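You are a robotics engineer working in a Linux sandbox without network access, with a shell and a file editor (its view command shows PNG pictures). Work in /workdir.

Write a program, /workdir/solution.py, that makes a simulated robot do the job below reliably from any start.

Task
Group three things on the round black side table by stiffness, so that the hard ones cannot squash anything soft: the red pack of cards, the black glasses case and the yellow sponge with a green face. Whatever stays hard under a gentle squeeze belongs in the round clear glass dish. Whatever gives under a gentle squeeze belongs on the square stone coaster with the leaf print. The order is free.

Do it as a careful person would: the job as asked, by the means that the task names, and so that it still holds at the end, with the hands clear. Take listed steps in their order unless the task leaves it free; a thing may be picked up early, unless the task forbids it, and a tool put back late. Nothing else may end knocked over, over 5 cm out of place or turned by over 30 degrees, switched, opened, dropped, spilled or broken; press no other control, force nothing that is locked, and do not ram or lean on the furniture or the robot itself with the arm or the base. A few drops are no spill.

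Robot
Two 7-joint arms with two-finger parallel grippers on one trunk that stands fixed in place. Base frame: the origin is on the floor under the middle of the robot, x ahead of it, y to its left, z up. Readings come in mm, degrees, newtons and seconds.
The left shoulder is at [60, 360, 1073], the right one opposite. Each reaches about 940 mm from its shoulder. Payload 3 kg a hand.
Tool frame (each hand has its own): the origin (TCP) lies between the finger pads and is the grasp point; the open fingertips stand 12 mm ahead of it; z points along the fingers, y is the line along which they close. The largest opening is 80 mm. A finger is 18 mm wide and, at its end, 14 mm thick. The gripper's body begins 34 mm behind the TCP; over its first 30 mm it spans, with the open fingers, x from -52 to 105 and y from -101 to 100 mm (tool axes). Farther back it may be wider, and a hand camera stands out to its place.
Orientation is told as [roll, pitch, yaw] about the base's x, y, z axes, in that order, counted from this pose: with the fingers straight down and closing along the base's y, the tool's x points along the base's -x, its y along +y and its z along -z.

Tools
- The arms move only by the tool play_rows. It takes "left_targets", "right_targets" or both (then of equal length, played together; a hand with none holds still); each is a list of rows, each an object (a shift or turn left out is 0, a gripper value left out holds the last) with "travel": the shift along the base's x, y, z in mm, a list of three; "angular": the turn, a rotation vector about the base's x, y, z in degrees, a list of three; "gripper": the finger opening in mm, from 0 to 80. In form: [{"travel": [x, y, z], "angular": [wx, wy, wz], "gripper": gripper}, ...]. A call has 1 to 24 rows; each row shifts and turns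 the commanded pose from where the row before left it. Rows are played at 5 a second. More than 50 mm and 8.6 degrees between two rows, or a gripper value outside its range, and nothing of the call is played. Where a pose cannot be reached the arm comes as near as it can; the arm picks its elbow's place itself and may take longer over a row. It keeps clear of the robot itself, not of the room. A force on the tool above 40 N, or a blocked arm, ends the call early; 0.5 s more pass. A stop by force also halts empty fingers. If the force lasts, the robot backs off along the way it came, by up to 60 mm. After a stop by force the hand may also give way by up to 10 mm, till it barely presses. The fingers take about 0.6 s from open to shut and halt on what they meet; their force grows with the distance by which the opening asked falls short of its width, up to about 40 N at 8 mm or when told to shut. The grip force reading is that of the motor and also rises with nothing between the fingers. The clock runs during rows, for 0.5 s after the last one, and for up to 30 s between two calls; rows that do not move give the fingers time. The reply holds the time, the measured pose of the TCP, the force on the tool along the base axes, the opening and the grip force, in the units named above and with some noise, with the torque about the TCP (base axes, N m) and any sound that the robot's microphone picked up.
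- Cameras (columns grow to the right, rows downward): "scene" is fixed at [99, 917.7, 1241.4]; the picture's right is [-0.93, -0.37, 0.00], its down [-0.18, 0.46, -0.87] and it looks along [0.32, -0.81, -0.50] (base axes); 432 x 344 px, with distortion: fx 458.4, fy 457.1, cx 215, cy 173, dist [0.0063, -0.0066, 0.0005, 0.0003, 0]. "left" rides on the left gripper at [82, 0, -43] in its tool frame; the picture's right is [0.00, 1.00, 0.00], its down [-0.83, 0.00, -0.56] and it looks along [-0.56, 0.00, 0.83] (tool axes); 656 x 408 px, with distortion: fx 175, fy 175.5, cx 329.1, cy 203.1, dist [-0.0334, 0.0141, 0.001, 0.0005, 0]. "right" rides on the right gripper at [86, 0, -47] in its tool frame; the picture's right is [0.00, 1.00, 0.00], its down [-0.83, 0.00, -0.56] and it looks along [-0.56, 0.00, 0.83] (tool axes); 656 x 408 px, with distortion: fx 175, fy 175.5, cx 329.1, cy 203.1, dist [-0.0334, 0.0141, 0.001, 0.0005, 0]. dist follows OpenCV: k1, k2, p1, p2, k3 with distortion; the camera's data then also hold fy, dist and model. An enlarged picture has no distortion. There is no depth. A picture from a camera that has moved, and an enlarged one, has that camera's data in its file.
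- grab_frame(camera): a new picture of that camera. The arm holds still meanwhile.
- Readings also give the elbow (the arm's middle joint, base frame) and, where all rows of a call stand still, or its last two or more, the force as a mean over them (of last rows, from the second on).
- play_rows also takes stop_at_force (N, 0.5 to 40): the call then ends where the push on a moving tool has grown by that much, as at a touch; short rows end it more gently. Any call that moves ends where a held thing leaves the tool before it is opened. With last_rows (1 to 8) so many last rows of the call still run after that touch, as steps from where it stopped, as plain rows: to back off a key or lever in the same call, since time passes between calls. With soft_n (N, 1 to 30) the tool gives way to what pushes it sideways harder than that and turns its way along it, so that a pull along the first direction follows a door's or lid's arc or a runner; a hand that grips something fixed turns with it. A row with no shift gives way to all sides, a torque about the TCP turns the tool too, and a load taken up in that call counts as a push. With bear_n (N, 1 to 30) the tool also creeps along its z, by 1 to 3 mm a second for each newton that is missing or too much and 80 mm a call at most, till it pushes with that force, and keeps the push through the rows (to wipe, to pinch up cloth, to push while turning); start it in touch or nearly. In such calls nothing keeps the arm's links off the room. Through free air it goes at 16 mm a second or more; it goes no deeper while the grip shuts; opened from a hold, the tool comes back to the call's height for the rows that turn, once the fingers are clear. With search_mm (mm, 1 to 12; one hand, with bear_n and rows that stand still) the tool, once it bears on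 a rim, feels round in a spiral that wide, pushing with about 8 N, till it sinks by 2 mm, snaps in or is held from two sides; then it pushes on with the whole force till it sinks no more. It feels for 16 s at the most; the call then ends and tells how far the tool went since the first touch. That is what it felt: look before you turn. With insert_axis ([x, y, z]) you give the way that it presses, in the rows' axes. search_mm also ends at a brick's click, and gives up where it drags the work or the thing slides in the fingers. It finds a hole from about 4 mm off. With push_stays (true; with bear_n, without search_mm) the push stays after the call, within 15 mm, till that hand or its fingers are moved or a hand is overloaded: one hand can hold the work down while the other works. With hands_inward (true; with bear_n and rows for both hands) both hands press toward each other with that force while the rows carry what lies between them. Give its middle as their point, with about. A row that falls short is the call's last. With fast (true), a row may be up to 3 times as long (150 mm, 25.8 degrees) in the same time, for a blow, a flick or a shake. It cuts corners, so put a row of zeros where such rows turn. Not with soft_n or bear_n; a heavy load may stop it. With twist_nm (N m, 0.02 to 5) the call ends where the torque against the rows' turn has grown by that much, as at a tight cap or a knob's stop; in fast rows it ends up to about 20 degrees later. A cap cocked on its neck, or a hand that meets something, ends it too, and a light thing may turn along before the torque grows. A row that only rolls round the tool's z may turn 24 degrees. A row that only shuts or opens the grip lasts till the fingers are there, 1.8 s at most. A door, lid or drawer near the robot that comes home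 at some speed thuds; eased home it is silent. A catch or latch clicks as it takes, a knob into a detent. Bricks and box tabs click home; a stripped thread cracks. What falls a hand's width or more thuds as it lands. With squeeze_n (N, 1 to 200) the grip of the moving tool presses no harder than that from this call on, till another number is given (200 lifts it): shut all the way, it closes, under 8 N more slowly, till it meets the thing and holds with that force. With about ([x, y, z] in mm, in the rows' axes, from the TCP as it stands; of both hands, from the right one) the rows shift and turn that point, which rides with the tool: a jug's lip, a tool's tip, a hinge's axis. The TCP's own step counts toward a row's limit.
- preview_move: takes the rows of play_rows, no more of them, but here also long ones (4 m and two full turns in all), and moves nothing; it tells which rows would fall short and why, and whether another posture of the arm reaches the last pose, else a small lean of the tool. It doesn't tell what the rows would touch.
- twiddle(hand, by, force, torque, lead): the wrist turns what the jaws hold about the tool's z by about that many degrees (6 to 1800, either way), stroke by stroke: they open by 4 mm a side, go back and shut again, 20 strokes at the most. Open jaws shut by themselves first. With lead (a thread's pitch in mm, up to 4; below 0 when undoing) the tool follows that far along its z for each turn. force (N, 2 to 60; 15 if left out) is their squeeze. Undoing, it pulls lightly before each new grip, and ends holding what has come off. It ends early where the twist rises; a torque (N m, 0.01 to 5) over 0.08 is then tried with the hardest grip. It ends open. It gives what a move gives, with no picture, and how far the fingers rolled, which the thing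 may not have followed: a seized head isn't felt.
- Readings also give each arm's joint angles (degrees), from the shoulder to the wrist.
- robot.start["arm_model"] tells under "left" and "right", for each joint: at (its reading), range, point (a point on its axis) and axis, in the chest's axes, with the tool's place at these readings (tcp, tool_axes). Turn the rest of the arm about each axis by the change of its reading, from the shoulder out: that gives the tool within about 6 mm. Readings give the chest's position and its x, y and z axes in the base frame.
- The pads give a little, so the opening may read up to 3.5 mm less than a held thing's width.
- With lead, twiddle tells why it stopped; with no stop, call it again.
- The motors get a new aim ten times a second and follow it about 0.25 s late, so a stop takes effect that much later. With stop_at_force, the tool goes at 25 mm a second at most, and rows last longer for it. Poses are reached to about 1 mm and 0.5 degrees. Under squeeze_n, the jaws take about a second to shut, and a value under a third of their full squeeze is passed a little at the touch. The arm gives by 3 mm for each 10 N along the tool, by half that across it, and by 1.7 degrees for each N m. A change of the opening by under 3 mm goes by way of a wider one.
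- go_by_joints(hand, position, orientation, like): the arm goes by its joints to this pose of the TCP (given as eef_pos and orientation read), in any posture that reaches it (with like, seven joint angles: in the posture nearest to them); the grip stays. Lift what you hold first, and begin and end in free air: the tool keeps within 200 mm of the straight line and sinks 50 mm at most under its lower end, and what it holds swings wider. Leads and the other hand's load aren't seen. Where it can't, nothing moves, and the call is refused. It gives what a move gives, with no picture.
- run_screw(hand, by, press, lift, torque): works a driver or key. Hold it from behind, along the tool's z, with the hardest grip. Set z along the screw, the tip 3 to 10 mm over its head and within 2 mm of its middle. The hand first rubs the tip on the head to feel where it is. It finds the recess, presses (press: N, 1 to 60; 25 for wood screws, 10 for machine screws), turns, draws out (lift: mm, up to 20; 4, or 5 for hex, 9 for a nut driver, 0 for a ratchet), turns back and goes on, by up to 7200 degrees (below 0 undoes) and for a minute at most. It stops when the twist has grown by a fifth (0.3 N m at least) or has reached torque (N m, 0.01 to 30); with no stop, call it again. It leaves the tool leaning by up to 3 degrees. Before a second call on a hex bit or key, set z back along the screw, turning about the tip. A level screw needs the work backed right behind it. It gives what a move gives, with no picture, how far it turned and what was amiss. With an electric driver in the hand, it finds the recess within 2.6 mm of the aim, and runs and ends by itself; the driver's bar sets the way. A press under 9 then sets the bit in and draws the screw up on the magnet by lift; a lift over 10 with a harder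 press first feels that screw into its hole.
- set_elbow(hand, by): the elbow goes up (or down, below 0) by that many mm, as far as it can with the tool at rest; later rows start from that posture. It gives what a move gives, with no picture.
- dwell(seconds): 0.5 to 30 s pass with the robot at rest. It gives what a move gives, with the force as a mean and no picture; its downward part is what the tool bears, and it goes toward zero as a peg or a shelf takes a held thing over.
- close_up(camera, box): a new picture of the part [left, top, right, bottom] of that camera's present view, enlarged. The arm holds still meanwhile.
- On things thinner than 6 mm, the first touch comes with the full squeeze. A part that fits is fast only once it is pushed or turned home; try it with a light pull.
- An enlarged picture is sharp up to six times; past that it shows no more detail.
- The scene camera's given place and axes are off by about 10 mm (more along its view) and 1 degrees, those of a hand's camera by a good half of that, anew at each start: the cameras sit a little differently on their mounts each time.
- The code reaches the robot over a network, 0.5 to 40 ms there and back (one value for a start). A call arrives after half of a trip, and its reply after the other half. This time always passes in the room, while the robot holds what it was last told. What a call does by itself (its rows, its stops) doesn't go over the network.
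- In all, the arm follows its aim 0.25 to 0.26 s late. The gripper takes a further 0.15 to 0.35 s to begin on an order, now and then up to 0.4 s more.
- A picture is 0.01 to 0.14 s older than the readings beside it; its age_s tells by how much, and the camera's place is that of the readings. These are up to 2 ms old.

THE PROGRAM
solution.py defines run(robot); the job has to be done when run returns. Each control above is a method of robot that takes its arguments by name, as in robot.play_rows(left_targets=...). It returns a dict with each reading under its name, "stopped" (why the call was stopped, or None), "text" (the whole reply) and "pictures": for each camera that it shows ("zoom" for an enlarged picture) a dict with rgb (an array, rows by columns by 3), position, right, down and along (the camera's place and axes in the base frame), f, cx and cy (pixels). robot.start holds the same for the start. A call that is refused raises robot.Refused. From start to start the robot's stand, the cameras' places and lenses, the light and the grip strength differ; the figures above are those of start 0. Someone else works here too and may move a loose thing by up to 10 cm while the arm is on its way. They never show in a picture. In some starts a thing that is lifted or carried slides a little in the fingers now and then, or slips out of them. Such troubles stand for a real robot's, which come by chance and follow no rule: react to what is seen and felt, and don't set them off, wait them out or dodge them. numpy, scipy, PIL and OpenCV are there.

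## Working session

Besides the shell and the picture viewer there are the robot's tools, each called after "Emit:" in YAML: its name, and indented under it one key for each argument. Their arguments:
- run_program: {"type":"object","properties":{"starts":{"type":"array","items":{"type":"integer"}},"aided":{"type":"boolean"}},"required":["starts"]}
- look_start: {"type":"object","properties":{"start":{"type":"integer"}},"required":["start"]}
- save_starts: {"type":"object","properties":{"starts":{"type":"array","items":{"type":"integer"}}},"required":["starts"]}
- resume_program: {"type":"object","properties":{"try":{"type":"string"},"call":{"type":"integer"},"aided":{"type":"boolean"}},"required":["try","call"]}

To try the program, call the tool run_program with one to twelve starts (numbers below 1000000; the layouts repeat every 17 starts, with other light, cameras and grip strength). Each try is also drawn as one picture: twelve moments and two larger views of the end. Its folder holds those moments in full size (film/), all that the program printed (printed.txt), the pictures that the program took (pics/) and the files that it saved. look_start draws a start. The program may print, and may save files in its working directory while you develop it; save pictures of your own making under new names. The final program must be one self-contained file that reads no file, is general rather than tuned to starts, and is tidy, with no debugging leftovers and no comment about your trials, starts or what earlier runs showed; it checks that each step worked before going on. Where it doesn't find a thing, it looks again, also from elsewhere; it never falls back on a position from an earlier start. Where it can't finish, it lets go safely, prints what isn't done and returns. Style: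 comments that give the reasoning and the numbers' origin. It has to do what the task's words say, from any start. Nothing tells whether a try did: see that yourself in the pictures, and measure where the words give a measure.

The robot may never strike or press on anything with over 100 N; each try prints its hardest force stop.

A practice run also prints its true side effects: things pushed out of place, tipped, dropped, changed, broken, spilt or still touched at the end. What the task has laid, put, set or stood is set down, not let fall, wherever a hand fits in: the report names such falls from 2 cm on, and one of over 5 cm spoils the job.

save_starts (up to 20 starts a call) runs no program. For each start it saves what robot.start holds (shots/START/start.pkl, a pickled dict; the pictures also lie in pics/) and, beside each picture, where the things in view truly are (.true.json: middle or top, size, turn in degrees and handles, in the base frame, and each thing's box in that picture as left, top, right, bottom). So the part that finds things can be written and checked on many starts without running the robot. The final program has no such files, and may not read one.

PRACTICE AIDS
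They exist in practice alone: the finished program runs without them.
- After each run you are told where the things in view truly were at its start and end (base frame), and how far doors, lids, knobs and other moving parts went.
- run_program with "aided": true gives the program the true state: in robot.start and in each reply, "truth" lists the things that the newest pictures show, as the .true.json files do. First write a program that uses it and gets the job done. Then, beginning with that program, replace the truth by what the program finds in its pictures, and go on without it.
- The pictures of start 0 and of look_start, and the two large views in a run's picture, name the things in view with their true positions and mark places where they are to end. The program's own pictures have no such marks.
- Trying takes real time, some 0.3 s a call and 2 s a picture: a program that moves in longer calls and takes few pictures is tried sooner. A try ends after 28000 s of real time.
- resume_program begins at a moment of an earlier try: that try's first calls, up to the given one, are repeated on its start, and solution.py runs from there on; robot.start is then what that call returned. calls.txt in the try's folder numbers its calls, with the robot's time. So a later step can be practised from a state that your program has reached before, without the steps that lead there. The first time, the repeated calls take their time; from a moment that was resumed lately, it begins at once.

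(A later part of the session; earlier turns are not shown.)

```bash
cd /workdir && ls && wc -l p1_vision.py p2_scene.py p3_job.py dev_tail.py && cat p1_vision.py
```

```text
__pycache__
aided1.py
aided2.py
an1.py
ba0.py
ba1.py
ba2.py
build.sh
col.py
core.py
cov.py
dev_tail.py
ed.py
getp.py
lst.py
mont.py
p1_vision.py
p2_scene.py
p3_job.py
pics
runs
shots
solution.py
start0
tc1.py
tc2.py
tv0.py
tv1.py
tv2.py
tv3.py
tv4.py
tv5.py
tv6.py
tv7.py
tv8.py
tv9.py
tw0.py
v
xlib.py
  554 p1_vision.py
  264 p2_scene.py
  410 p3_job.py
   50 dev_tail.py
 1278 total
import itertools
from dataclasses import dataclass, replace

import cv2
import numpy as np
from scipy.linalg import block_diag
from scipy.ndimage import gaussian_filter1d
from scipy.sparse import coo_matrix
from scipy.sparse.csgraph import connected_components
from scipy.spatial import ConvexHull
from scipy.spatial.transform import Rotation

# ---------------------------------------------------------------- the things
# Lengths are in mm, angles in degrees and forces in N throughout.

UP = np.array([0.0, 0.0, 1.0])
CARDS, CASE, SPONGE = "pack of cards", "glasses case", "sponge"
DISH, COASTER = "glass dish", "stone coaster"
THINGS = (SPONGE, CARDS, CASE)

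# Length, width and height of each thing, and the radii of its rounded edges.
SIZE = {CARDS: (93, 66.5, 18.5), SPONGE: (95, 64, 30), CASE: (161, 62, 40), COASTER: (100, 100, 9.5)}
ROUNDING = {CARDS: (2, 2, 0.5), SPONGE: (8, 8, 2), CASE: (31, 27, 18.5), COASTER: (1, 1, 1)}
# A thin rigid bow stands out from one long side of the case. This is its middle line,
# in the case's axes; to the fingers it makes the case 10.5 mm wider.
BOW = np.array([[x, 40 - x * x / 250, 5.7] for x in range(-42, 43, 3)])
BOW_OUT = 10.5
TABLE_RADIUS = 215.0
# The dish's inside, as heights over the table at these radii: a flat floor, then the wall.
DISH_RADII = (64, 71, 79, 87, 95, 103, 105)
DISH_HEIGHTS = (6.5, 11.5, 17, 26.5, 37, 44, 44)
DISH_RADIUS, RIM_HEIGHT = DISH_RADII[-1], DISH_HEIGHTS[-1]


def heading(degrees):
    """The level unit vector at this angle from the base's x."""
    angle = np.radians(degrees)
    return np.stack([np.cos(angle), np.sin(angle), 0 * angle], -1)


def bearing(vector):
    return float(np.degrees(np.arctan2(vector[1], vector[0])))


def turn(rotation_vector):
    return Rotation.from_rotvec(rotation_vector, degrees=True).as_matrix()


def turn_between(start, end):
    return Rotation.from_matrix(end @ start.T).as_rotvec(degrees=True)


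def normalised(vectors):
    return vectors / (np.linalg.norm(vectors, axis=-1, keepdims=True) + 1e-12)


def level_distance(a, b):
    return np.linalg.norm((np.asarray(a) - b)[..., :2], axis=-1)


def swing(start, end):
    """The least turn that takes one unit vector to the other."""
    axis = np.cross(start, end)
    return turn(normalised(axis) * np.degrees(np.arctan2(np.linalg.norm(axis), start @ end)))


def rounded_box(name):
    """Points some 6 mm apart all over the thing's surface, in its own axes."""
    half, radii = np.array(SIZE[name]) / 2, np.array(ROUNDING[name])
    box = np.array(list(itertools.product(*[np.linspace(-h, h, int(h / 3) + 2) for h in half])))
    box = box[np.isclose(abs(box), half).any(1)]
    core = np.clip(box, radii - half, half - radii)
    return core + radii * normalised((box - core) / radii)


# The corners make a thing's outline, and the dish is seen by its rim.
# The skin is all that can touch something else.
SKIN = {name: rounded_box(name) for name in SIZE}
CORNERS = {name: skin[ConvexHull(skin).vertices] for name, skin in SKIN.items()}
CORNERS[DISH] = DISH_RADIUS * heading(np.arange(0, 360, 5))
SKIN[CASE] = np.vstack([SKIN[CASE], BOW])


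@dataclass
class Body:
    """Where a thing is. The columns of axes are its length, width and height."""
    name: str
    centre: np.ndarray
    axes: np.ndarray
    support: float = 0.0  # the share of its outline that the pictures bore out

    def corners(self):
        return self.centre + CORNERS[self.name] @ self.axes.T

    def skin(self):
        return self.centre + SKIN[self.name] @ self.axes.T

    def bottom(self):
        return self.corners()[:, 2].min() - (RIM_HEIGHT if self.name == DISH else 0)

    def upright(self):
        """The normal of the face that is most nearly on top."""
        axis = self.axes[:, abs(self.axes[2]).argmax()]
        return axis * np.sign(axis[2])

    def tilt(self):
        return np.degrees(np.arccos(min(1.0, self.upright()[2])))


# ------------------------------------------------------------------ pictures

class View:
    """A picture with its camera; mount is the correction of the camera's given pose."""

    def __init__(self, picture, camera, mount=np.zeros(6)):
        self.camera = camera
        self.rgb = np.ascontiguousarray(picture["rgb"])
        self.lens = np.array([[picture["f"], 0, picture["cx"]],
                              [0, picture.get("fy", picture["f"]), picture["cy"]], [0, 0, 1]])
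        if picture.get("dist") is not None:
            self.rgb = cv2.undistort(self.rgb, self.lens, np.array(picture["dist"], float))
        self.given_position = np.array(picture["position"], float)
        self.given_axes = Rotation.from_matrix(
            np.column_stack([picture["right"], picture["down"], picture["along"]])).as_matrix()
        self.correct(mount)
        smooth = cv2.GaussianBlur(self.rgb.astype(np.float32) / 255, (0, 0), 0.7)
        self.masks = colour_masks(smooth)
        # In logarithms an edge is as strong in dim light as in bright light;
        # the offset keeps the grain of the darkest parts down.
        self.tones = np.log(smooth + 0.06)

    def correct(self, mount):
        """Shift (first three) and turn (last three) the camera in its own axes."""
        self.position = self.given_position + self.given_axes @ mount[:3]
        self.axes = self.given_axes @ turn(mount[3:])

    def project(self, points):
        seen = (points - self.position) @ self.axes @ self.lens.T
        return seen[..., :2] / np.maximum(seen[..., 2:], 1.0)

    def rays(self, pixels):
        lifted = np.concatenate([pixels, np.ones_like(pixels[..., :1])], -1)
        return normalised(lifted @ np.linalg.inv(self.lens).T @ self.axes.T)

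    def shows(self, pixels):
        height, width = self.rgb.shape[:2]
        return ((pixels > 2) & (pixels < [width - 3, height - 3])).all(-1)

    def sample(self, image, pixels):
        return cv2.remap(image, pixels.astype(np.float32), None, cv2.INTER_LINEAR,
                         borderMode=cv2.BORDER_REPLICATE)


def colour_masks(rgb):
    hue, saturation, value = cv2.split(cv2.cvtColor(rgb, cv2.COLOR_RGB2HSV))
    chroma = saturation * value
    # The wooden floor has a hue of 20 to 30 degrees: red ends below it and yellow begins above.
    red = ((hue < 12) | (hue > 345)) & (saturation > 0.5) & (chroma > 0.13)
    green = (hue > 65) & (hue < 158) & (saturation > 0.27) & (chroma > 0.075)
    yellow = (hue > 40) & (hue <= 65) & (saturation > 0.42) & (chroma > 0.14)
    # The coaster's cream takes on the camera's cast, so it is told by being pale.
    pale = (value > 0.5) & (saturation < 0.4)
    return {CARDS: red.astype(np.float32), SPONGE: (green | yellow).astype(np.float32),
            COASTER: pale.astype(np.float32)}


def triangulate(views, pixels, weights):
    """The points nearest to the rays through pixels[point, view], and their misses in pixels."""
    rays = np.stack([view.rays(pixels[:, i]) for i, view in enumerate(views)], 1)
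    origins = np.array([view.position for view in views])
    across = (np.eye(3) - rays[..., None] * rays[..., None, :]) * weights[..., None, None]
    points = np.linalg.solve(across.sum(1) + 1e-9 * np.eye(3),
                             (across @ origins[..., None]).sum(1))[..., 0]
    return points, np.stack([view.project(points) - pixels[:, i]
                             for i, view in enumerate(views)], 1)


def match_features(views):
    """Spots that several views show: their pixels[spot, view], and 1 where a view has one."""
    sift = cv2.SIFT_create(1500, contrastThreshold=0.02, enable_precise_upscale=True)
    spots, looks = [], []
    for view in views:
        grey = cv2.cvtColor(view.rgb, cv2.COLOR_RGB2GRAY) / 255
        keys, descriptors = sift.detectAndCompute((255 * grey ** 0.6).astype(np.uint8), None)
        spots.append(np.array([key.pt for key in keys]).reshape(-1, 2))
        looks.append(descriptors)
    first = np.cumsum([0] + [len(s) for s in spots])
    links = [np.zeros((0, 2), int)]
    for i, j in itertools.combinations(range(len(views)), 2):
        if min(len(spots[i]), len(spots[j])) < 2:
            continue
        pairs = np.array([(best.queryIdx, best.trainIdx)
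                          for best, second in cv2.BFMatcher().knnMatch(looks[i], looks[j], k=2)
                          if best.distance < 0.75 * second.distance], int).reshape(-1, 2)
        pixels = np.stack([spots[i][pairs[:, 0]], spots[j][pairs[:, 1]]], 1)
        points, misses = triangulate([views[i], views[j]], pixels, np.ones(pairs.shape))
        # The mounts' errors explain a miss of up to 10 pixels; a spot lies
        # under the cameras and not far under the floor.
        sound = ((np.linalg.norm(misses, axis=2).max(1) < 10) & (points[:, 2] > -300)
                 & (points[:, 2] < min(views[i].position[2], views[j].position[2]) - 80))
        links.append(pairs[sound] + [first[i], first[j]])
    links = np.vstack(links)
    graph = coo_matrix((np.ones(len(links)), links.T), shape=(first[-1], first[-1]))
    count, labels = connected_components(graph, directed=False)
    pixels, seen = np.zeros((count, len(views), 2)), np.zeros((count, len(views)))
    for i in range(len(views)):
        own = labels[first[i]:first[i + 1]]
        pixels[own, i] = spots[i]
        np.add.at(seen[:, i], own, 1)
    seen = (seen == 1).astype(float)
    shared = seen.sum(1) >= 2
    return pixels[shared], seen[shared]


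def calibrate(views):
    """Bundle adjustment: correct the views till they agree, and give each camera's mount."""
    pixels, seen = match_features(views)
    # The mounts are off by some 5 mm, more along the view, and 0.6 degrees. The arm adds
    # an error of its own to each view, under the 1 mm to which it reaches a pose.
    spread = np.concatenate([np.tile([4, 4, 8, 0.6, 0.6, 0.6], 2),
                             np.tile([0.8, 0.8, 0.8, 0.15, 0.15, 0.15], len(views))])

    def misses_for(unknowns, weights):
        parts = unknowns.reshape(-1, 6)
        for view, own in zip(views, parts[2:]):
            view.correct(parts[int(view.camera == "right")] + own)
        return triangulate(views, pixels, weights)

    def trust_in(points, misses, tolerance):
        """A spot counts less the farther it misses, and not at all right before a lens."""
        depths = np.stack([(points - view.position) @ view.axes[:, 2] for view in views], 1)
        sound = ((depths > 80) | (seen == 0)).all(1, keepdims=True)
        return seen * sound / (1 + (misses ** 2).sum(2) / tolerance ** 2) ** 2, depths

    unknowns, weights = np.zeros(len(spread)), seen
    focal_lengths = np.array([view.lens[0, 0] for view in views])
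    # The miss that still counts shrinks step by step, which sheds the false matches.
    for tolerance in (8, 8, 6, 6, 4, 3, 2, 2, 1, 1, 0.7, 0.7, 0.5, 0.5, 0.5):
        trust, depths = trust_in(*misses_for(unknowns, weights), tolerance)
        weights = (trust + 1e-6 * seen) * (focal_lengths / np.maximum(depths, 80)) ** 2
        points, misses = misses_for(unknowns, weights)
        trust = np.minimum(trust, trust_in(points, misses, tolerance)[0])
        scale = np.sqrt(trust)[..., None] / max(0.3, tolerance / 3)  # 0.3 pixels is the grain
        error = (misses * scale).ravel()
        slopes = np.stack([((misses_for(unknowns + 1e-3 * step, weights)[1] * scale).ravel()
                            - error) / 1e-3 for step in np.eye(len(unknowns))], 1)
        unknowns = unknowns - np.linalg.solve(slopes.T @ slopes + np.diag(spread ** -2.0),
                                              slopes.T @ error + unknowns / spread ** 2)
    misses_for(unknowns, weights)
    return {"left": unknowns[:6], "right": unknowns[6:12]}


# ---------------------------------------------------------- fitting outlines

def silhouette(body, view):
    """The edges of the body's outline: both ends, and the outward normal of the
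    plane through each edge and the camera."""
    points = body.corners()
    starts = points[cv2.convexHull(view.project(points).astype(np.float32),
                                   returnPoints=False).ravel()]
    ends = np.roll(starts, -1, 0)
    normals = normalised(np.cross(starts - view.position, ends - view.position))
    return starts, ends, -normals * np.sign(normals @ (body.centre - view.position))[:, None]


def outline(body, view, spacing=3.0):
    """Evenly spread points of the body's outline, with their outward normals."""
    starts, ends, normals = silhouette(body, view)
    lengths = np.linalg.norm(np.cross(ends - starts, normalised(starts - view.position)), axis=1)
    run = np.concatenate([[0], np.cumsum(lengths)])
    places = np.arange(0, run[-1], spacing)
    edge = np.searchsorted(run, places, "right") - 1
    share = (places - run[edge]) / lengths[edge]
    return starts[edge] + share[:, None] * (ends - starts)[edge], normals[edge]


def outside_by(body, view, rays):
    """How far the rays pass outside the body's outline, and how that changes with its pose."""
    starts, ends, normals = silhouette(body, view)
    angles = rays @ normals.T
    edge = angles.argmax(1)
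    along = np.cross((ends - starts)[edge], rays)
    share = -(np.cross(starts[edge] - view.position, rays) * along).sum(1) / (
        (along ** 2).sum(1) + 1e-9)
    nearest = starts[edge] + np.clip(share, 0, 1)[:, None] * (ends - starts)[edge]
    slopes = np.hstack([normals[edge], np.radians(np.cross(nearest - body.centre, normals[edge]))])
    return angles.max(1) * np.linalg.norm(nearest - view.position, axis=1), slopes


def in_sight(view, rays, hiders):
    """Which of the rays pass clear of the bodies that lie in front."""
    clear = np.ones(len(rays), bool)
    for hider in hiders:
        clear &= outside_by(hider, view, rays)[0] > 3
    return clear


def visible_length(body, view, hiders):
    """How many points of the body's outline the view can show. It counts as a quarter
    of them at the least, so that a glimpse is no proof."""
    points = outline(body, view)[0]
    shown = view.shows(view.project(points))
    shown &= in_sight(view, normalised(points - view.position), hiders)
    return max(shown.sum(), len(points) / 4)


def fit_step(body, guess, marks, spread, tolerance):
    """Move the body's outline toward the marks, each (view, rays, weights). spread says how
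    far it may be expected to be from the guess: along, across and up; in roll, pitch and yaw."""
    level = block_diag(*[turn(bearing(guess.axes[:, 0]) * UP)] * 2)
    matrix = level @ np.diag(np.array(spread, float) ** -2) @ level.T
    pull = matrix @ np.concatenate([guess.centre - body.centre,
                                    turn_between(body.axes, guess.axes)])
    for view, rays, weights in marks:
        distance, slopes = outside_by(body, view, rays)
        # Neighbouring marks err together: it takes about five to tell one thing.
        trust = 0.2 * weights / (1 + (distance / tolerance) ** 2) ** 2
        matrix += slopes.T @ (slopes * trust[:, None])
        pull += slopes.T @ (trust * distance)
    step = np.linalg.solve(matrix, pull)
    return replace(body, centre=body.centre + step[:3], axes=turn(step[3:]) @ body.axes)


def edge_marks(body, view, reach, hiders):
    """For each point of the body's outline, the clearest edge within reach of it."""
    points, normals = outline(body, view)
    step = 0.4
    offsets = np.arange(-reach - 2, reach + 2, step)
    pixels = view.project(points[:, None] + offsets[:, None] * normals[:, None])
    # Smoothing along the outline keeps the edges that run with it.
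    profile = gaussian_filter1d(view.sample(view.tones, pixels), 1.5, axis=0, mode="wrap")
    slope = gaussian_filter1d(profile, 0.6 / step, axis=1, order=1) / step
    if body.name == COASTER:
        # Only a fall from pale stone counts, not the edge of what lies on it.
        inside = view.sample(view.masks[COASTER], view.project(
            points[:, None] + (offsets[:, None] - 2) * normals[:, None]))
        strength = np.maximum(0, -slope.mean(2)) * inside / 2
    else:
        strength = np.sqrt((slope ** 2).mean(2))
    # A step of 5 % per mm is a clear edge; a stronger one should not count for much more.
    strength = strength / (strength + 0.05) * view.shows(pixels)
    peaks = (strength >= np.roll(strength, 1, 1)) & (strength >= np.roll(strength, -1, 1))
    best = (strength * peaks * np.exp(-0.5 * (offsets / reach) ** 2)).argmax(1)
    rows = np.arange(len(points))
    rays = view.rays(pixels[rows, best])
    return view, rays, np.clip(strength[rows, best] * 3 - 0.5, 0, 1) * in_sight(view, rays, hiders)


def fit_edges(guess, views, spread, hiders):
    """Fit the thing's outline to the edges near the guess."""
    body = guess
    for reach in (6, 5, 4, 3, 2, 2):
        marks = [edge_marks(body, view, reach, hiders) for view in views]
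        for _ in range(3):
            body = fit_step(body, guess, marks, spread, reach / 2)
    near = sum(weights @ (abs(outside_by(body, view, rays)[0]) < 1.5)
               for view, rays, weights in marks)
    return replace(body, support=near / sum(visible_length(body, view, hiders) for view in views))


def disc(radius):
    return cv2.getStructuringElement(cv2.MORPH_ELLIPSE, (2 * radius + 1, 2 * radius + 1))


def borders_of(mask):
    return cv2.findContours(mask, cv2.RETR_EXTERNAL, cv2.CHAIN_APPROX_NONE)[0]


def colour_marks(name, view, near, hiders):
    """The border of the patch of the thing's colour that lies at the point near."""
    pixels_per_mm = view.lens[0, 0] / np.linalg.norm(near - view.position)
    # Closing bridges the print on the cards. Opening takes off lines under 5 mm,
    # like the coaster's green ring, and specks of reflection.
    mask = cv2.morphologyEx(view.masks[name].astype(np.uint8), cv2.MORPH_CLOSE, np.ones((3, 3)))
    cv2.drawContours(mask, borders_of(mask), -1, 1, cv2.FILLED)
    mask = cv2.morphologyEx(mask, cv2.MORPH_OPEN, disc(int(2.5 * pixels_per_mm) + 1))
    spot = tuple(map(float, view.project(near)))
    borders = [border for border in borders_of(mask)
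               if cv2.pointPolygonTest(border, spot, True) > -30 * pixels_per_mm]
    if not borders:
        return None
    border = max(borders, key=cv2.contourArea)[::max(1, round(3 * pixels_per_mm)), 0].astype(float)
    rays = view.rays(border)
    rays = rays[view.shows(border) & in_sight(view, rays, hiders)]
    return (view, rays, np.ones(len(rays))) if len(rays) > 10 else None


def fit_colour(guess, views, spread, hiders):
    """Fit the thing's outline to that of the patch of its colour near the guess."""
    marks = [colour_marks(guess.name, view, guess.centre, hiders) for view in views]
    marks = [mark for mark in marks if mark is not None]
    if not marks:
        return replace(guess, support=0.0)
    body = guess
    for tolerance in (20, 12, 8, 5, 4, 3, 2, 2, 1.5):
        body = fit_step(body, guess, marks, spread, tolerance)
    near = sum(np.exp(-0.5 * (outside_by(body, view, rays)[0] / 1.5) ** 2).sum()
               for view, rays, _ in marks)
    return replace(body, support=near / max(
        sum(len(rays) for _, rays, _ in marks),
        sum(visible_length(body, view, hiders) for view in views)))


def fit(guess, views, spread, hiders=()):
    """The cards and the sponge stand out by their colours. The black case on the black
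    table, the clear dish and the pale coaster are told better by their edges."""
    method = fit_colour if guess.name in (CARDS, SPONGE) else fit_edges
    return method(guess, views, spread, hiders)


def turned_to_bow(case, views):
    """The case's outline is the same four ways round: take the one that puts its bow where the
    views show a thin line, brighter or darker than what lies 2.5 mm to either side."""
    def evidence(axes):
        points, total = case.centre + BOW @ axes.T, 0.0
        for view in views:
            rays = normalised(points - view.position)
            across = normalised(np.cross(np.gradient(points, axis=0), rays))
            offsets = np.linspace(-5, 5, 13)[:, None]  # three steps make 2.5 mm
            pixels = view.project(points[:, None] + offsets * across[:, None])
            tones = view.sample(view.tones, pixels).mean(2)
            before, on, after = tones[:, :-6], tones[:, 3:-3], tones[:, 6:]
            line = np.maximum(on - np.maximum(before, after), np.minimum(before, after) - on)
            hidden = (outside_by(case, view, rays)[0] < 0) & (rays @ axes[:, 1] > 0)
            shown = view.shows(pixels[:, 6]) & ~hidden
            # Grain alone scores up to 0.3; less than that speaks against a bow in plain sight.
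            total += (shown @ (np.tanh(line / 0.05) - 0.3)).max()
        return total

    ways = [case.axes * signs for signs in ((1, 1, 1), (-1, -1, 1), (1, -1, -1), (-1, 1, -1))]
    return replace(case, axes=max(ways, key=evidence))


def plainest(fits):
    """Of fits listed from the plainest explanation on, the first that is about the best."""
    best = max(body.support for body in fits)
    return next(body for body in fits if body.support > best - 0.07)


# ------------------------------------------------------- searching the table

CELL = 2.0  # the grain of the maps of the table


def grid(middle, half, cell=CELL):
    """The points of a level square round the middle, in rows of y and columns of x."""
    steps = np.arange(-half, half + cell / 2, cell)
    x, y = np.meshgrid(steps, steps)
    return middle + np.dstack([x, y, 0 * x])


class Map:
    """What the views show at the points of a level grid, seen from above."""

    def __init__(self, views, points):
        self.views, self.points = views, points
        self.pixels = [view.project(points) for view in views]
        self.shown = [view.shows(pixels) for view, pixels in zip(views, self.pixels)]

    def colour(self, name):
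        """The share of the views in which each cell has the thing's colour."""
        return sum(view.sample(view.masks[name], pixels) * shown for view, pixels, shown
                   in zip(self.views, self.pixels, self.shown)) / len(self.views)

    def edges(self):
        """The edges' directions as doubled angles: an edge that lies in this plane adds
        up over the views, whichever side is the brighter, while clutter cancels."""
        total = 0
        for view, pixels, shown in zip(self.views, self.pixels, self.shown):
            tones = cv2.GaussianBlur(view.sample(view.tones, pixels), (0, 0), 0.6)
            slope = (np.gradient(tones, axis=1) + 1j * np.gradient(tones, axis=0)) / CELL
            total = total + shown * (slope ** 2).mean(2) / ((abs(slope) ** 2).mean(2) + 0.025 ** 2)
        return total / len(self.views)


def correlate(image, stencil):
    return cv2.filter2D(image.astype(np.float32), -1, stencil.astype(np.float32),
                        borderType=cv2.BORDER_CONSTANT)


def stencils(name, yaw):
    """The thing's footprint, and its outline as doubled angles, each with a sum of 1."""
    corners = (CORNERS[name] @ turn(yaw * UP).T)[:, :2] / CELL
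    half = int(abs(corners).max()) + 5
    area = np.zeros((2 * half + 1, 2 * half + 1), np.uint8)
    hull = cv2.convexHull(((corners + half) * 16).round().astype(np.int32))
    cv2.fillConvexPoly(area, hull, 255, cv2.LINE_8, 4)
    area = cv2.GaussianBlur(area / 255, (0, 0), 1.3)
    slope = np.gradient(area, axis=1) + 1j * np.gradient(area, axis=0)
    return area / area.sum(), slope ** 2 / (abs(slope) ** 2).sum()


def outline_guesses(name, views, middle):
    """The likeliest poses of the case, the dish or the coaster, by their outlines."""
    yaws = {CASE: range(0, 180, 5), COASTER: range(0, 90, 5), DISH: [0]}[name]
    # The case may lie on the table, in the dish or on another thing.
    rises = {CASE: (20, 35, 50, 65), COASTER: [SIZE[COASTER][2] / 2], DISH: [RIM_HEIGHT]}[name]
    found = []
    for rise in rises:
        plane = Map(views, grid(middle + rise * UP, TABLE_RADIUS + 90))
        edges = plane.edges()
        cards, sponge, coaster = (plane.colour(other) for other in (CARDS, SPONGE, COASTER))
        for yaw in yaws:
            area, border = stencils(name, yaw)
            score = correlate(edges.real, border.real) + correlate(edges.imag, border.imag)
            if name == CASE:  # it is dark all over
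                score -= correlate(cards + sponge + coaster, area)
            elif name == COASTER:  # it is pale, where the sponge doesn't cover it
                score += correlate(coaster + 0.5 * sponge, area)
            score[level_distance(plane.points, middle) > TABLE_RADIUS] = -np.inf
            best = np.unravel_index(score.argmax(), score.shape)
            found.append((score[best], Body(name, plane.points[best], turn(yaw * UP))))
    guesses = []
    for _, body in sorted(found, key=lambda pair: -pair[0]):
        if all(np.linalg.norm(body.centre - other.centre) > 10
               or abs(body.axes[:, 0] @ other.axes[:, 0]) < 0.98 for other in guesses):
            guesses.append(body)
    if name != CASE:
        return guesses[:1]
    return [replace(body, axes=body.axes @ turn([0, pitch, 0]))
            for body in guesses[:4] for pitch in (0, 15, -15)]


def colour_guesses(name, views, middle):
    """Poses to try at the biggest patch of the thing's colour: flat, on a side and on end."""
    spots = []
    for rise in (-10, 10, 25, 40, 55):
        plane = Map(views, grid(middle + rise * UP, TABLE_RADIUS + 60))
        score = cv2.GaussianBlur(plane.colour(name) ** 2, (0, 0), 20 / CELL)
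        best = np.unravel_index(score.argmax(), score.shape)
        spots.append((score[best], plane.points[best]))
    centre = max(spots, key=lambda pair: pair[0])[1]
    return [Body(name, centre, turn(yaw * UP) @ turn(attitude))
            for attitude in ((0, 0, 0), (40, 0, 0), (-40, 0, 0), (90, 0, 0), (0, 90, 0))
            for yaw in range(0, 180, 45)]


def rough_places(views):
    """Where the views agree on red and on green at one height, anywhere within the arms'
    reach: the rough places of the cards and the sponge, or None."""
    cell, layers = 8, []
    for height in range(300, 900, 10):
        plane = Map(views, grid(np.array([600.0, 0, height]), 480, cell))
        spots = []
        for name in (CARDS, SPONGE):
            # One view alone proves nothing: count the pairs of views that agree.
            votes = plane.colour(name) * len(views)
            score = cv2.GaussianBlur(votes * np.maximum(0, votes - 1) / 2, (0, 0), 20 / cell)
            best = np.unravel_index(score.argmax(), score.shape)
            spots.append((score[best], plane.points[best]))
        (red, cards), (green, sponge) = spots
        if min(red, green) > 0.4 and level_distance(cards, sponge) < 2 * TABLE_RADIUS:
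            layers.append((red * green, cards, sponge))
    return max(layers, key=lambda layer: layer[0])[1:] if layers else None
```

```bash
cd /workdir && cat p2_scene.py
```

```text
# ------------------------------------------------- what stands on the table

# How far a fit may stray from its guess: along, across and up; in roll, pitch and yaw.
FREE = {CARDS: (30, 30, 20, 30, 30, 30), SPONGE: (30, 30, 20, 30, 30, 30),
        CASE: (10, 10, 10, 3, 8, 8)}  # the case is too round for a fit to find its roll
SLIDING = (15, 15, 0.01, 0.01, 0.01, 15)
SLIDING_OR_RISING = (15, 15, 8, 0.01, 0.01, 15)
# Clutter bears out some of any outline, more of it by edges than by colour.
LEAST_SUPPORT = {CARDS: 0.35, SPONGE: 0.35, CASE: 0.5, DISH: 0.5, COASTER: 0.5}
SURE_SUPPORT = 0.7


def tops(body, points):
    """The height of the body's top over each of the points; minus infinity beside it."""
    if body.name == DISH:
        return body.bottom() + np.interp(level_distance(points, body.centre),
                                         DISH_RADII, DISH_HEIGHTS, right=-np.inf)
    faces = ConvexHull(body.skin()).equations
    slopes = np.where(abs(faces[:, 2]) < 1e-6, 1e-6, faces[:, 2])
    limits = -(points[:, :2] @ faces[:, :2].T + faces[:, 3]) / slopes
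    top = limits[:, slopes > 0].min(1)
    return np.where(top >= limits[:, slopes < 0].max(1), top, -np.inf)


class Relief:
    """The heights of the table and the bodies on it, each widened by so many cells."""

    def __init__(self, middle, bodies, margin):
        points = grid(middle, TABLE_RADIUS + 150)
        self.origin = points[0, 0, :2]
        heights = points[..., 2].copy()
        for body in bodies:
            corners = body.corners()
            near = ((points > corners.min(0) - BOW_OUT)
                    & (points < corners.max(0) + BOW_OUT))[..., :2].all(-1)
            heights[near] = np.maximum(heights[near], tops(body, points[near]))
        self.heights = cv2.dilate(heights, disc(margin))

    def clearance(self, points):
        """How far a set of points (the last axis but one) could sink before it touches."""
        cells = ((points[..., :2] - self.origin) / CELL).round().astype(int)
        cells = np.clip(cells, 0, len(self.heights) - 1)
        return (points[..., 2] - self.heights[cells[..., 1], cells[..., 0]]).min(-1)


class Scene:
    """The middle of the table top, and each body as it was last seen."""

    def __init__(self, views, middle):
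        self.middle, self.bodies, self.missing = np.array(middle), {}, []
        # The coloured things are found at any height. The lower of them tells the table's
        # well enough to find the rest, and the median of all five tells it to a mm or two.
        for names, pick in (((CARDS, SPONGE), min), ((CASE, DISH, COASTER), np.median)):
            for name in names:
                body = self.search(name, views, FREE.get(name, SLIDING_OR_RISING), [])
                if body.support >= LEAST_SUPPORT[name]:
                    self.bodies[name] = body
            if self.bodies:
                self.middle[2] = pick([body.bottom() for body in self.bodies.values()])
        if len(self.bodies) == 5:
            corners = np.vstack([body.corners() for body in self.bodies.values()])
            self.middle[:2] = cv2.minEnclosingCircle(corners[:, :2].astype(np.float32))[0]
        for name in self.bodies.keys() & {DISH, COASTER}:
            self.bodies[name].centre[2] += self.middle[2] - self.bodies[name].bottom()
        self.update(views)

    def relief(self, without=None, margin=1):
        return Relief(self.middle, [body for name, body in self.bodies.items()
                                    if name != without], margin)

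    def search(self, name, views, spread, hiders):
        """The best fit of the body anywhere on the table. Its last pose is tried first."""
        def best_of(guesses):
            return max((fit(guess, views, spread, hiders) for guess in guesses),
                       key=lambda body: body.support)

        fits = []
        if name in self.bodies:
            fits = [fit(self.bodies[name], views, SLIDING, hiders), best_of([self.bodies[name]])]
        if not fits or plainest(fits).support < SURE_SUPPORT:
            guesses = colour_guesses if name in (CARDS, SPONGE) else outline_guesses
            fits.append(best_of(guesses(name, views, self.middle)))
        if name == CASE:
            case = plainest(fits)
            fits.append(best_of(replace(case, axes=case.axes @ turn([roll, 0, 0]))
                                for roll in (25, -25, 50, -50, 90)))
        return plainest(fits)

    def update(self, views):
        """Find every body anew. One that the views don't show is listed as missing."""
        found, hiders = {}, {}
        for name in (CASE, SPONGE, CARDS, COASTER, DISH):  # the tall things hide the low ones
            hiders[name] = [found[other] for other in THINGS if other in found]
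            body = self.search(name, views, FREE.get(name, SLIDING), hiders[name])
            if body.support >= LEAST_SUPPORT[name]:
                found[name] = body
        self.bodies.update(found)
        self.missing = [name for name in hiders if name not in found]
        for name in found.keys() & THINGS:
            self.bodies[name] = self.laid_flat(found[name], views, hiders[name])
        if CASE in found:
            self.bodies[CASE] = turned_to_bow(self.bodies[CASE], views)

    def laid_flat(self, body, views, hiders):
        """Outlines tell height and tilt less well than the rule that things lie on something:
        take the body as resting level, if the views bear that out about as well."""
        level = replace(body, axes=swing(body.upright(), UP) @ body.axes)
        drop = self.relief(body.name, 0).clearance(level.skin())
        if body.tilt() > 25 or abs(drop) > 12:
            return body
        level = replace(level, centre=level.centre - drop * UP)
        return plainest([fit(level, views, SLIDING, hiders), body])

    def lies_in(self, name, place):
        """Whether the thing is borne by the dish or the coaster."""
        thing, holder = self.bodies[name], self.bodies[place]
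        if place == DISH:
            return (level_distance(thing.centre, holder.centre) < DISH_RADII[0] + 5
                    and thing.bottom() < holder.centre[2] - 5)
        return abs((thing.centre - holder.centre) @ holder.axes)[:2].max() < 35

    def lies_well(self, name, place):
        """Whether it is flat on the middle of the coaster, or down within the dish's rim."""
        thing, holder = self.bodies[name], self.bodies[place]
        if place == DISH:
            return (thing.centre[2] < holder.centre[2] + 1
                    and level_distance(thing.corners(), holder.centre).max() < DISH_RADIUS + 3)
        return level_distance(thing.centre, holder.centre) < 15 and thing.tilt() < 15

    def leaves_room(self, name):
        """Whether the thing keeps to one half of the dish, give or take 10 mm:
        a rounded thing beside it overhangs it by that much."""
        offsets = self.bodies[name].corners() - self.bodies[DISH].centre
        return (offsets @ heading(np.arange(0, 360, 10)).T).min(0).max() > -10

    def is_covered(self, name):
        """Whether another thing lies on it."""
        thing = self.bodies[name]
        return any(other.centre[2] > thing.centre[2] + 8
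                   and np.isfinite(tops(thing, other.skin())).mean() > 0.2
                   for other in self.bodies.values()
                   if other.name in THINGS and other is not thing)


# ------------------------------------------------ where the hand should go

DOWN = np.diag([-1.0, 1.0, -1.0])  # the tool's axes at an orientation of zero
WIDEST = 80.0


@dataclass
class Pose:
    """A pose of the TCP. The columns of axes are the tool's x, y and z."""
    position: np.ndarray
    axes: np.ndarray

    def moved(self, shift):
        return Pose(self.position + shift, self.axes)

    def at_height(self, height):
        return self.moved((height - self.position[2]) * UP)

    def carrying(self, hold):
        """Where a body that is given in the tool's axes would be."""
        return replace(hold, centre=self.position + self.axes @ hold.centre,
                       axes=self.axes @ hold.axes)

    def differs_from(self, other):
        """The distance to another pose, with a degree counted as a mm."""
        return (np.linalg.norm(self.position - other.position)
                + np.linalg.norm(turn_between(self.axes, other.axes)))


def hand_points(opening):
    """Points on the fingers, which thicken toward their roots, and under the gripper's
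    body and its camera, in the tool's axes."""
    fingers = [(x, side * (opening / 2 + share * (14 + (12 - z) / 4)), z)
               for x in (-9, 0, 9) for side in (-1, 1) for share in (0, 0.5, 1)
               for z in (12, 0, -12, -24)]
    body = [(x, y, -34) for x in range(-52, 106, 13) for y in range(-100, 101, 10)
            if abs(x) < 40 or abs(y) <= 60]
    return np.array(fingers + body, float)


def square_grasps(thing):
    """For each way to close on two opposite faces from above: the tool's pose square to the
    thing at its middle, its width between the pads, and its half height along the fingers."""
    for across in (1, 2):  # all three things are too long to be taken end to end
        if abs(thing.axes[2, across]) > 0.75:
            continue
        width, middle = SIZE[thing.name][across], thing.centre
        if thing.name == CASE and across == 1:
            # Aim 1 mm further toward the bow: a finger that lands on it rolls the case over,
            # while one that lands on the other, round side only nudges it.
            width, middle = width + BOW_OUT, middle + (BOW_OUT / 2 + 1) * thing.axes[:, 1]
        along = max({0, 1, 2} - {across}, key=lambda axis: abs(thing.axes[2, axis]))
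        z = -thing.axes[:, along] * np.sign(thing.axes[2, along])
        for y in (thing.axes[:, across], -thing.axes[:, across]):
            yield (Pose(middle, np.column_stack([np.cross(y, z), y, z])),
                   width, SIZE[thing.name][along] / 2)


def plan_grasp(scene, name, arms, failed):
    """The best grasp as (arm, pose, width), or None if no arm reaches any. It should be square,
    central and deep, with room for the open fingers, and unlike those that have failed."""
    thing, relief, hand = scene.bodies[name], scene.relief(name), hand_points(WIDEST)
    shifts, shallows = np.array(list(itertools.product((0, -10, 10, -20, 20), (0, 2, 4, 7)))).T
    options = []
    for square, width, half_height in square_grasps(thing):
        for roll, pitch in itertools.product((0, -5, 5, -10, 10, -15, 15, -25, 25),
                                             range(-30, 31, 10)):
            axes = square.axes @ turn([roll, pitch, 0])
            lean = np.degrees(np.arccos(min(1.0, -axes[2, 2])))
            if lean > 40:
                continue
            # With the TCP 6 mm over the middle, the fingertips stop 3 mm above the table
            # at the thinnest thing. A tall one must stay clear of the gripper's body.
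            rises = max(6, half_height - 26) + shallows
            positions = (square.position + np.outer(shifts, square.axes[:, 0])
                         - np.outer(rises, axes[:, 2]))
            room = np.minimum(relief.clearance(positions[:, None] + hand @ axes.T),
                              34 + (thing.corners() @ axes[:, 2]).min() - positions @ axes[:, 2])
            costs = (0.3 * abs(roll) + 0.1 * abs(pitch) + 0.05 * lean + 0.1 * abs(shifts)
                     + 0.6 * shallows + 2 * np.maximum(0, 2 - room))
            for arm in arms:
                options += [(cost, arm, Pose(position, axes), width) for cost, position
                            in zip(costs + arm.strain(positions, axes), positions) if cost < np.inf]
    # The hand turned half round is the same grasp, so failures count for both.
    failed = failed + [Pose(pose.position, pose.axes * (-1, -1, 1)) for pose in failed]
    options = sorted(options, key=lambda option: option[0])[:400]
    best = min(options, default=None, key=lambda option: option[0] + sum(
        max(0, 10 - option[2].differs_from(pose) / 2) for pose in failed))
    return best and best[1:]


def plan_release(scene, hold, place, arm, opening, leave_room):
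    """The pose at which the held thing would come to rest on the place, or None."""
    holder, relief, hand = scene.bodies[place], scene.relief(hold.name), hand_points(opening)
    held = Pose(np.zeros(3), DOWN).carrying(hold)
    flat = swing(held.upright(), UP) @ DOWN
    if place == COASTER:
        yaws, rolls, offsets = bearing(holder.axes[:, 0]) + np.arange(0, 360, 90), [0], np.zeros(1)
    else:
        # Two things fit side by side, each across the radius and leaning with the wall.
        yaws, rolls, offsets = range(0, 360, 10), range(-16, 17, 4), np.arange(-44.0, 45, 2)
    options = []
    for yaw, roll in itertools.product(yaws, rolls):
        axes = turn(yaw * UP) @ turn([roll, 0, 0]) @ flat
        centres = holder.centre + np.outer(offsets, heading(yaw + 90))
        skin = SKIN[hold.name] @ (axes @ hold.axes).T
        centres -= np.outer(relief.clearance(centres[:, None] + skin), UP)
        positions = centres - axes @ hold.centre
        room = relief.clearance(positions[:, None] + hand @ axes.T)
        costs = (centres[:, 2] + 0.1 * abs(roll) + 0.7 * np.maximum(0, -room)
                 + arm.strain(positions, axes)
                 + 0.02 * abs(arm.yaw(positions[0], axes) - arm.yaw(arm.aim.position, arm.aim.axes)))
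        if leave_room:
            # It slides some 6 mm back down the wall when it is let go.
            costs += 2 * abs(abs(offsets) - SIZE[hold.name][1] / 2 - 5)
        options.append((costs.min(), Pose(positions[costs.argmin()], axes)))
    cost, pose = min(options, key=lambda option: option[0])
    return pose if cost < np.inf else None
```

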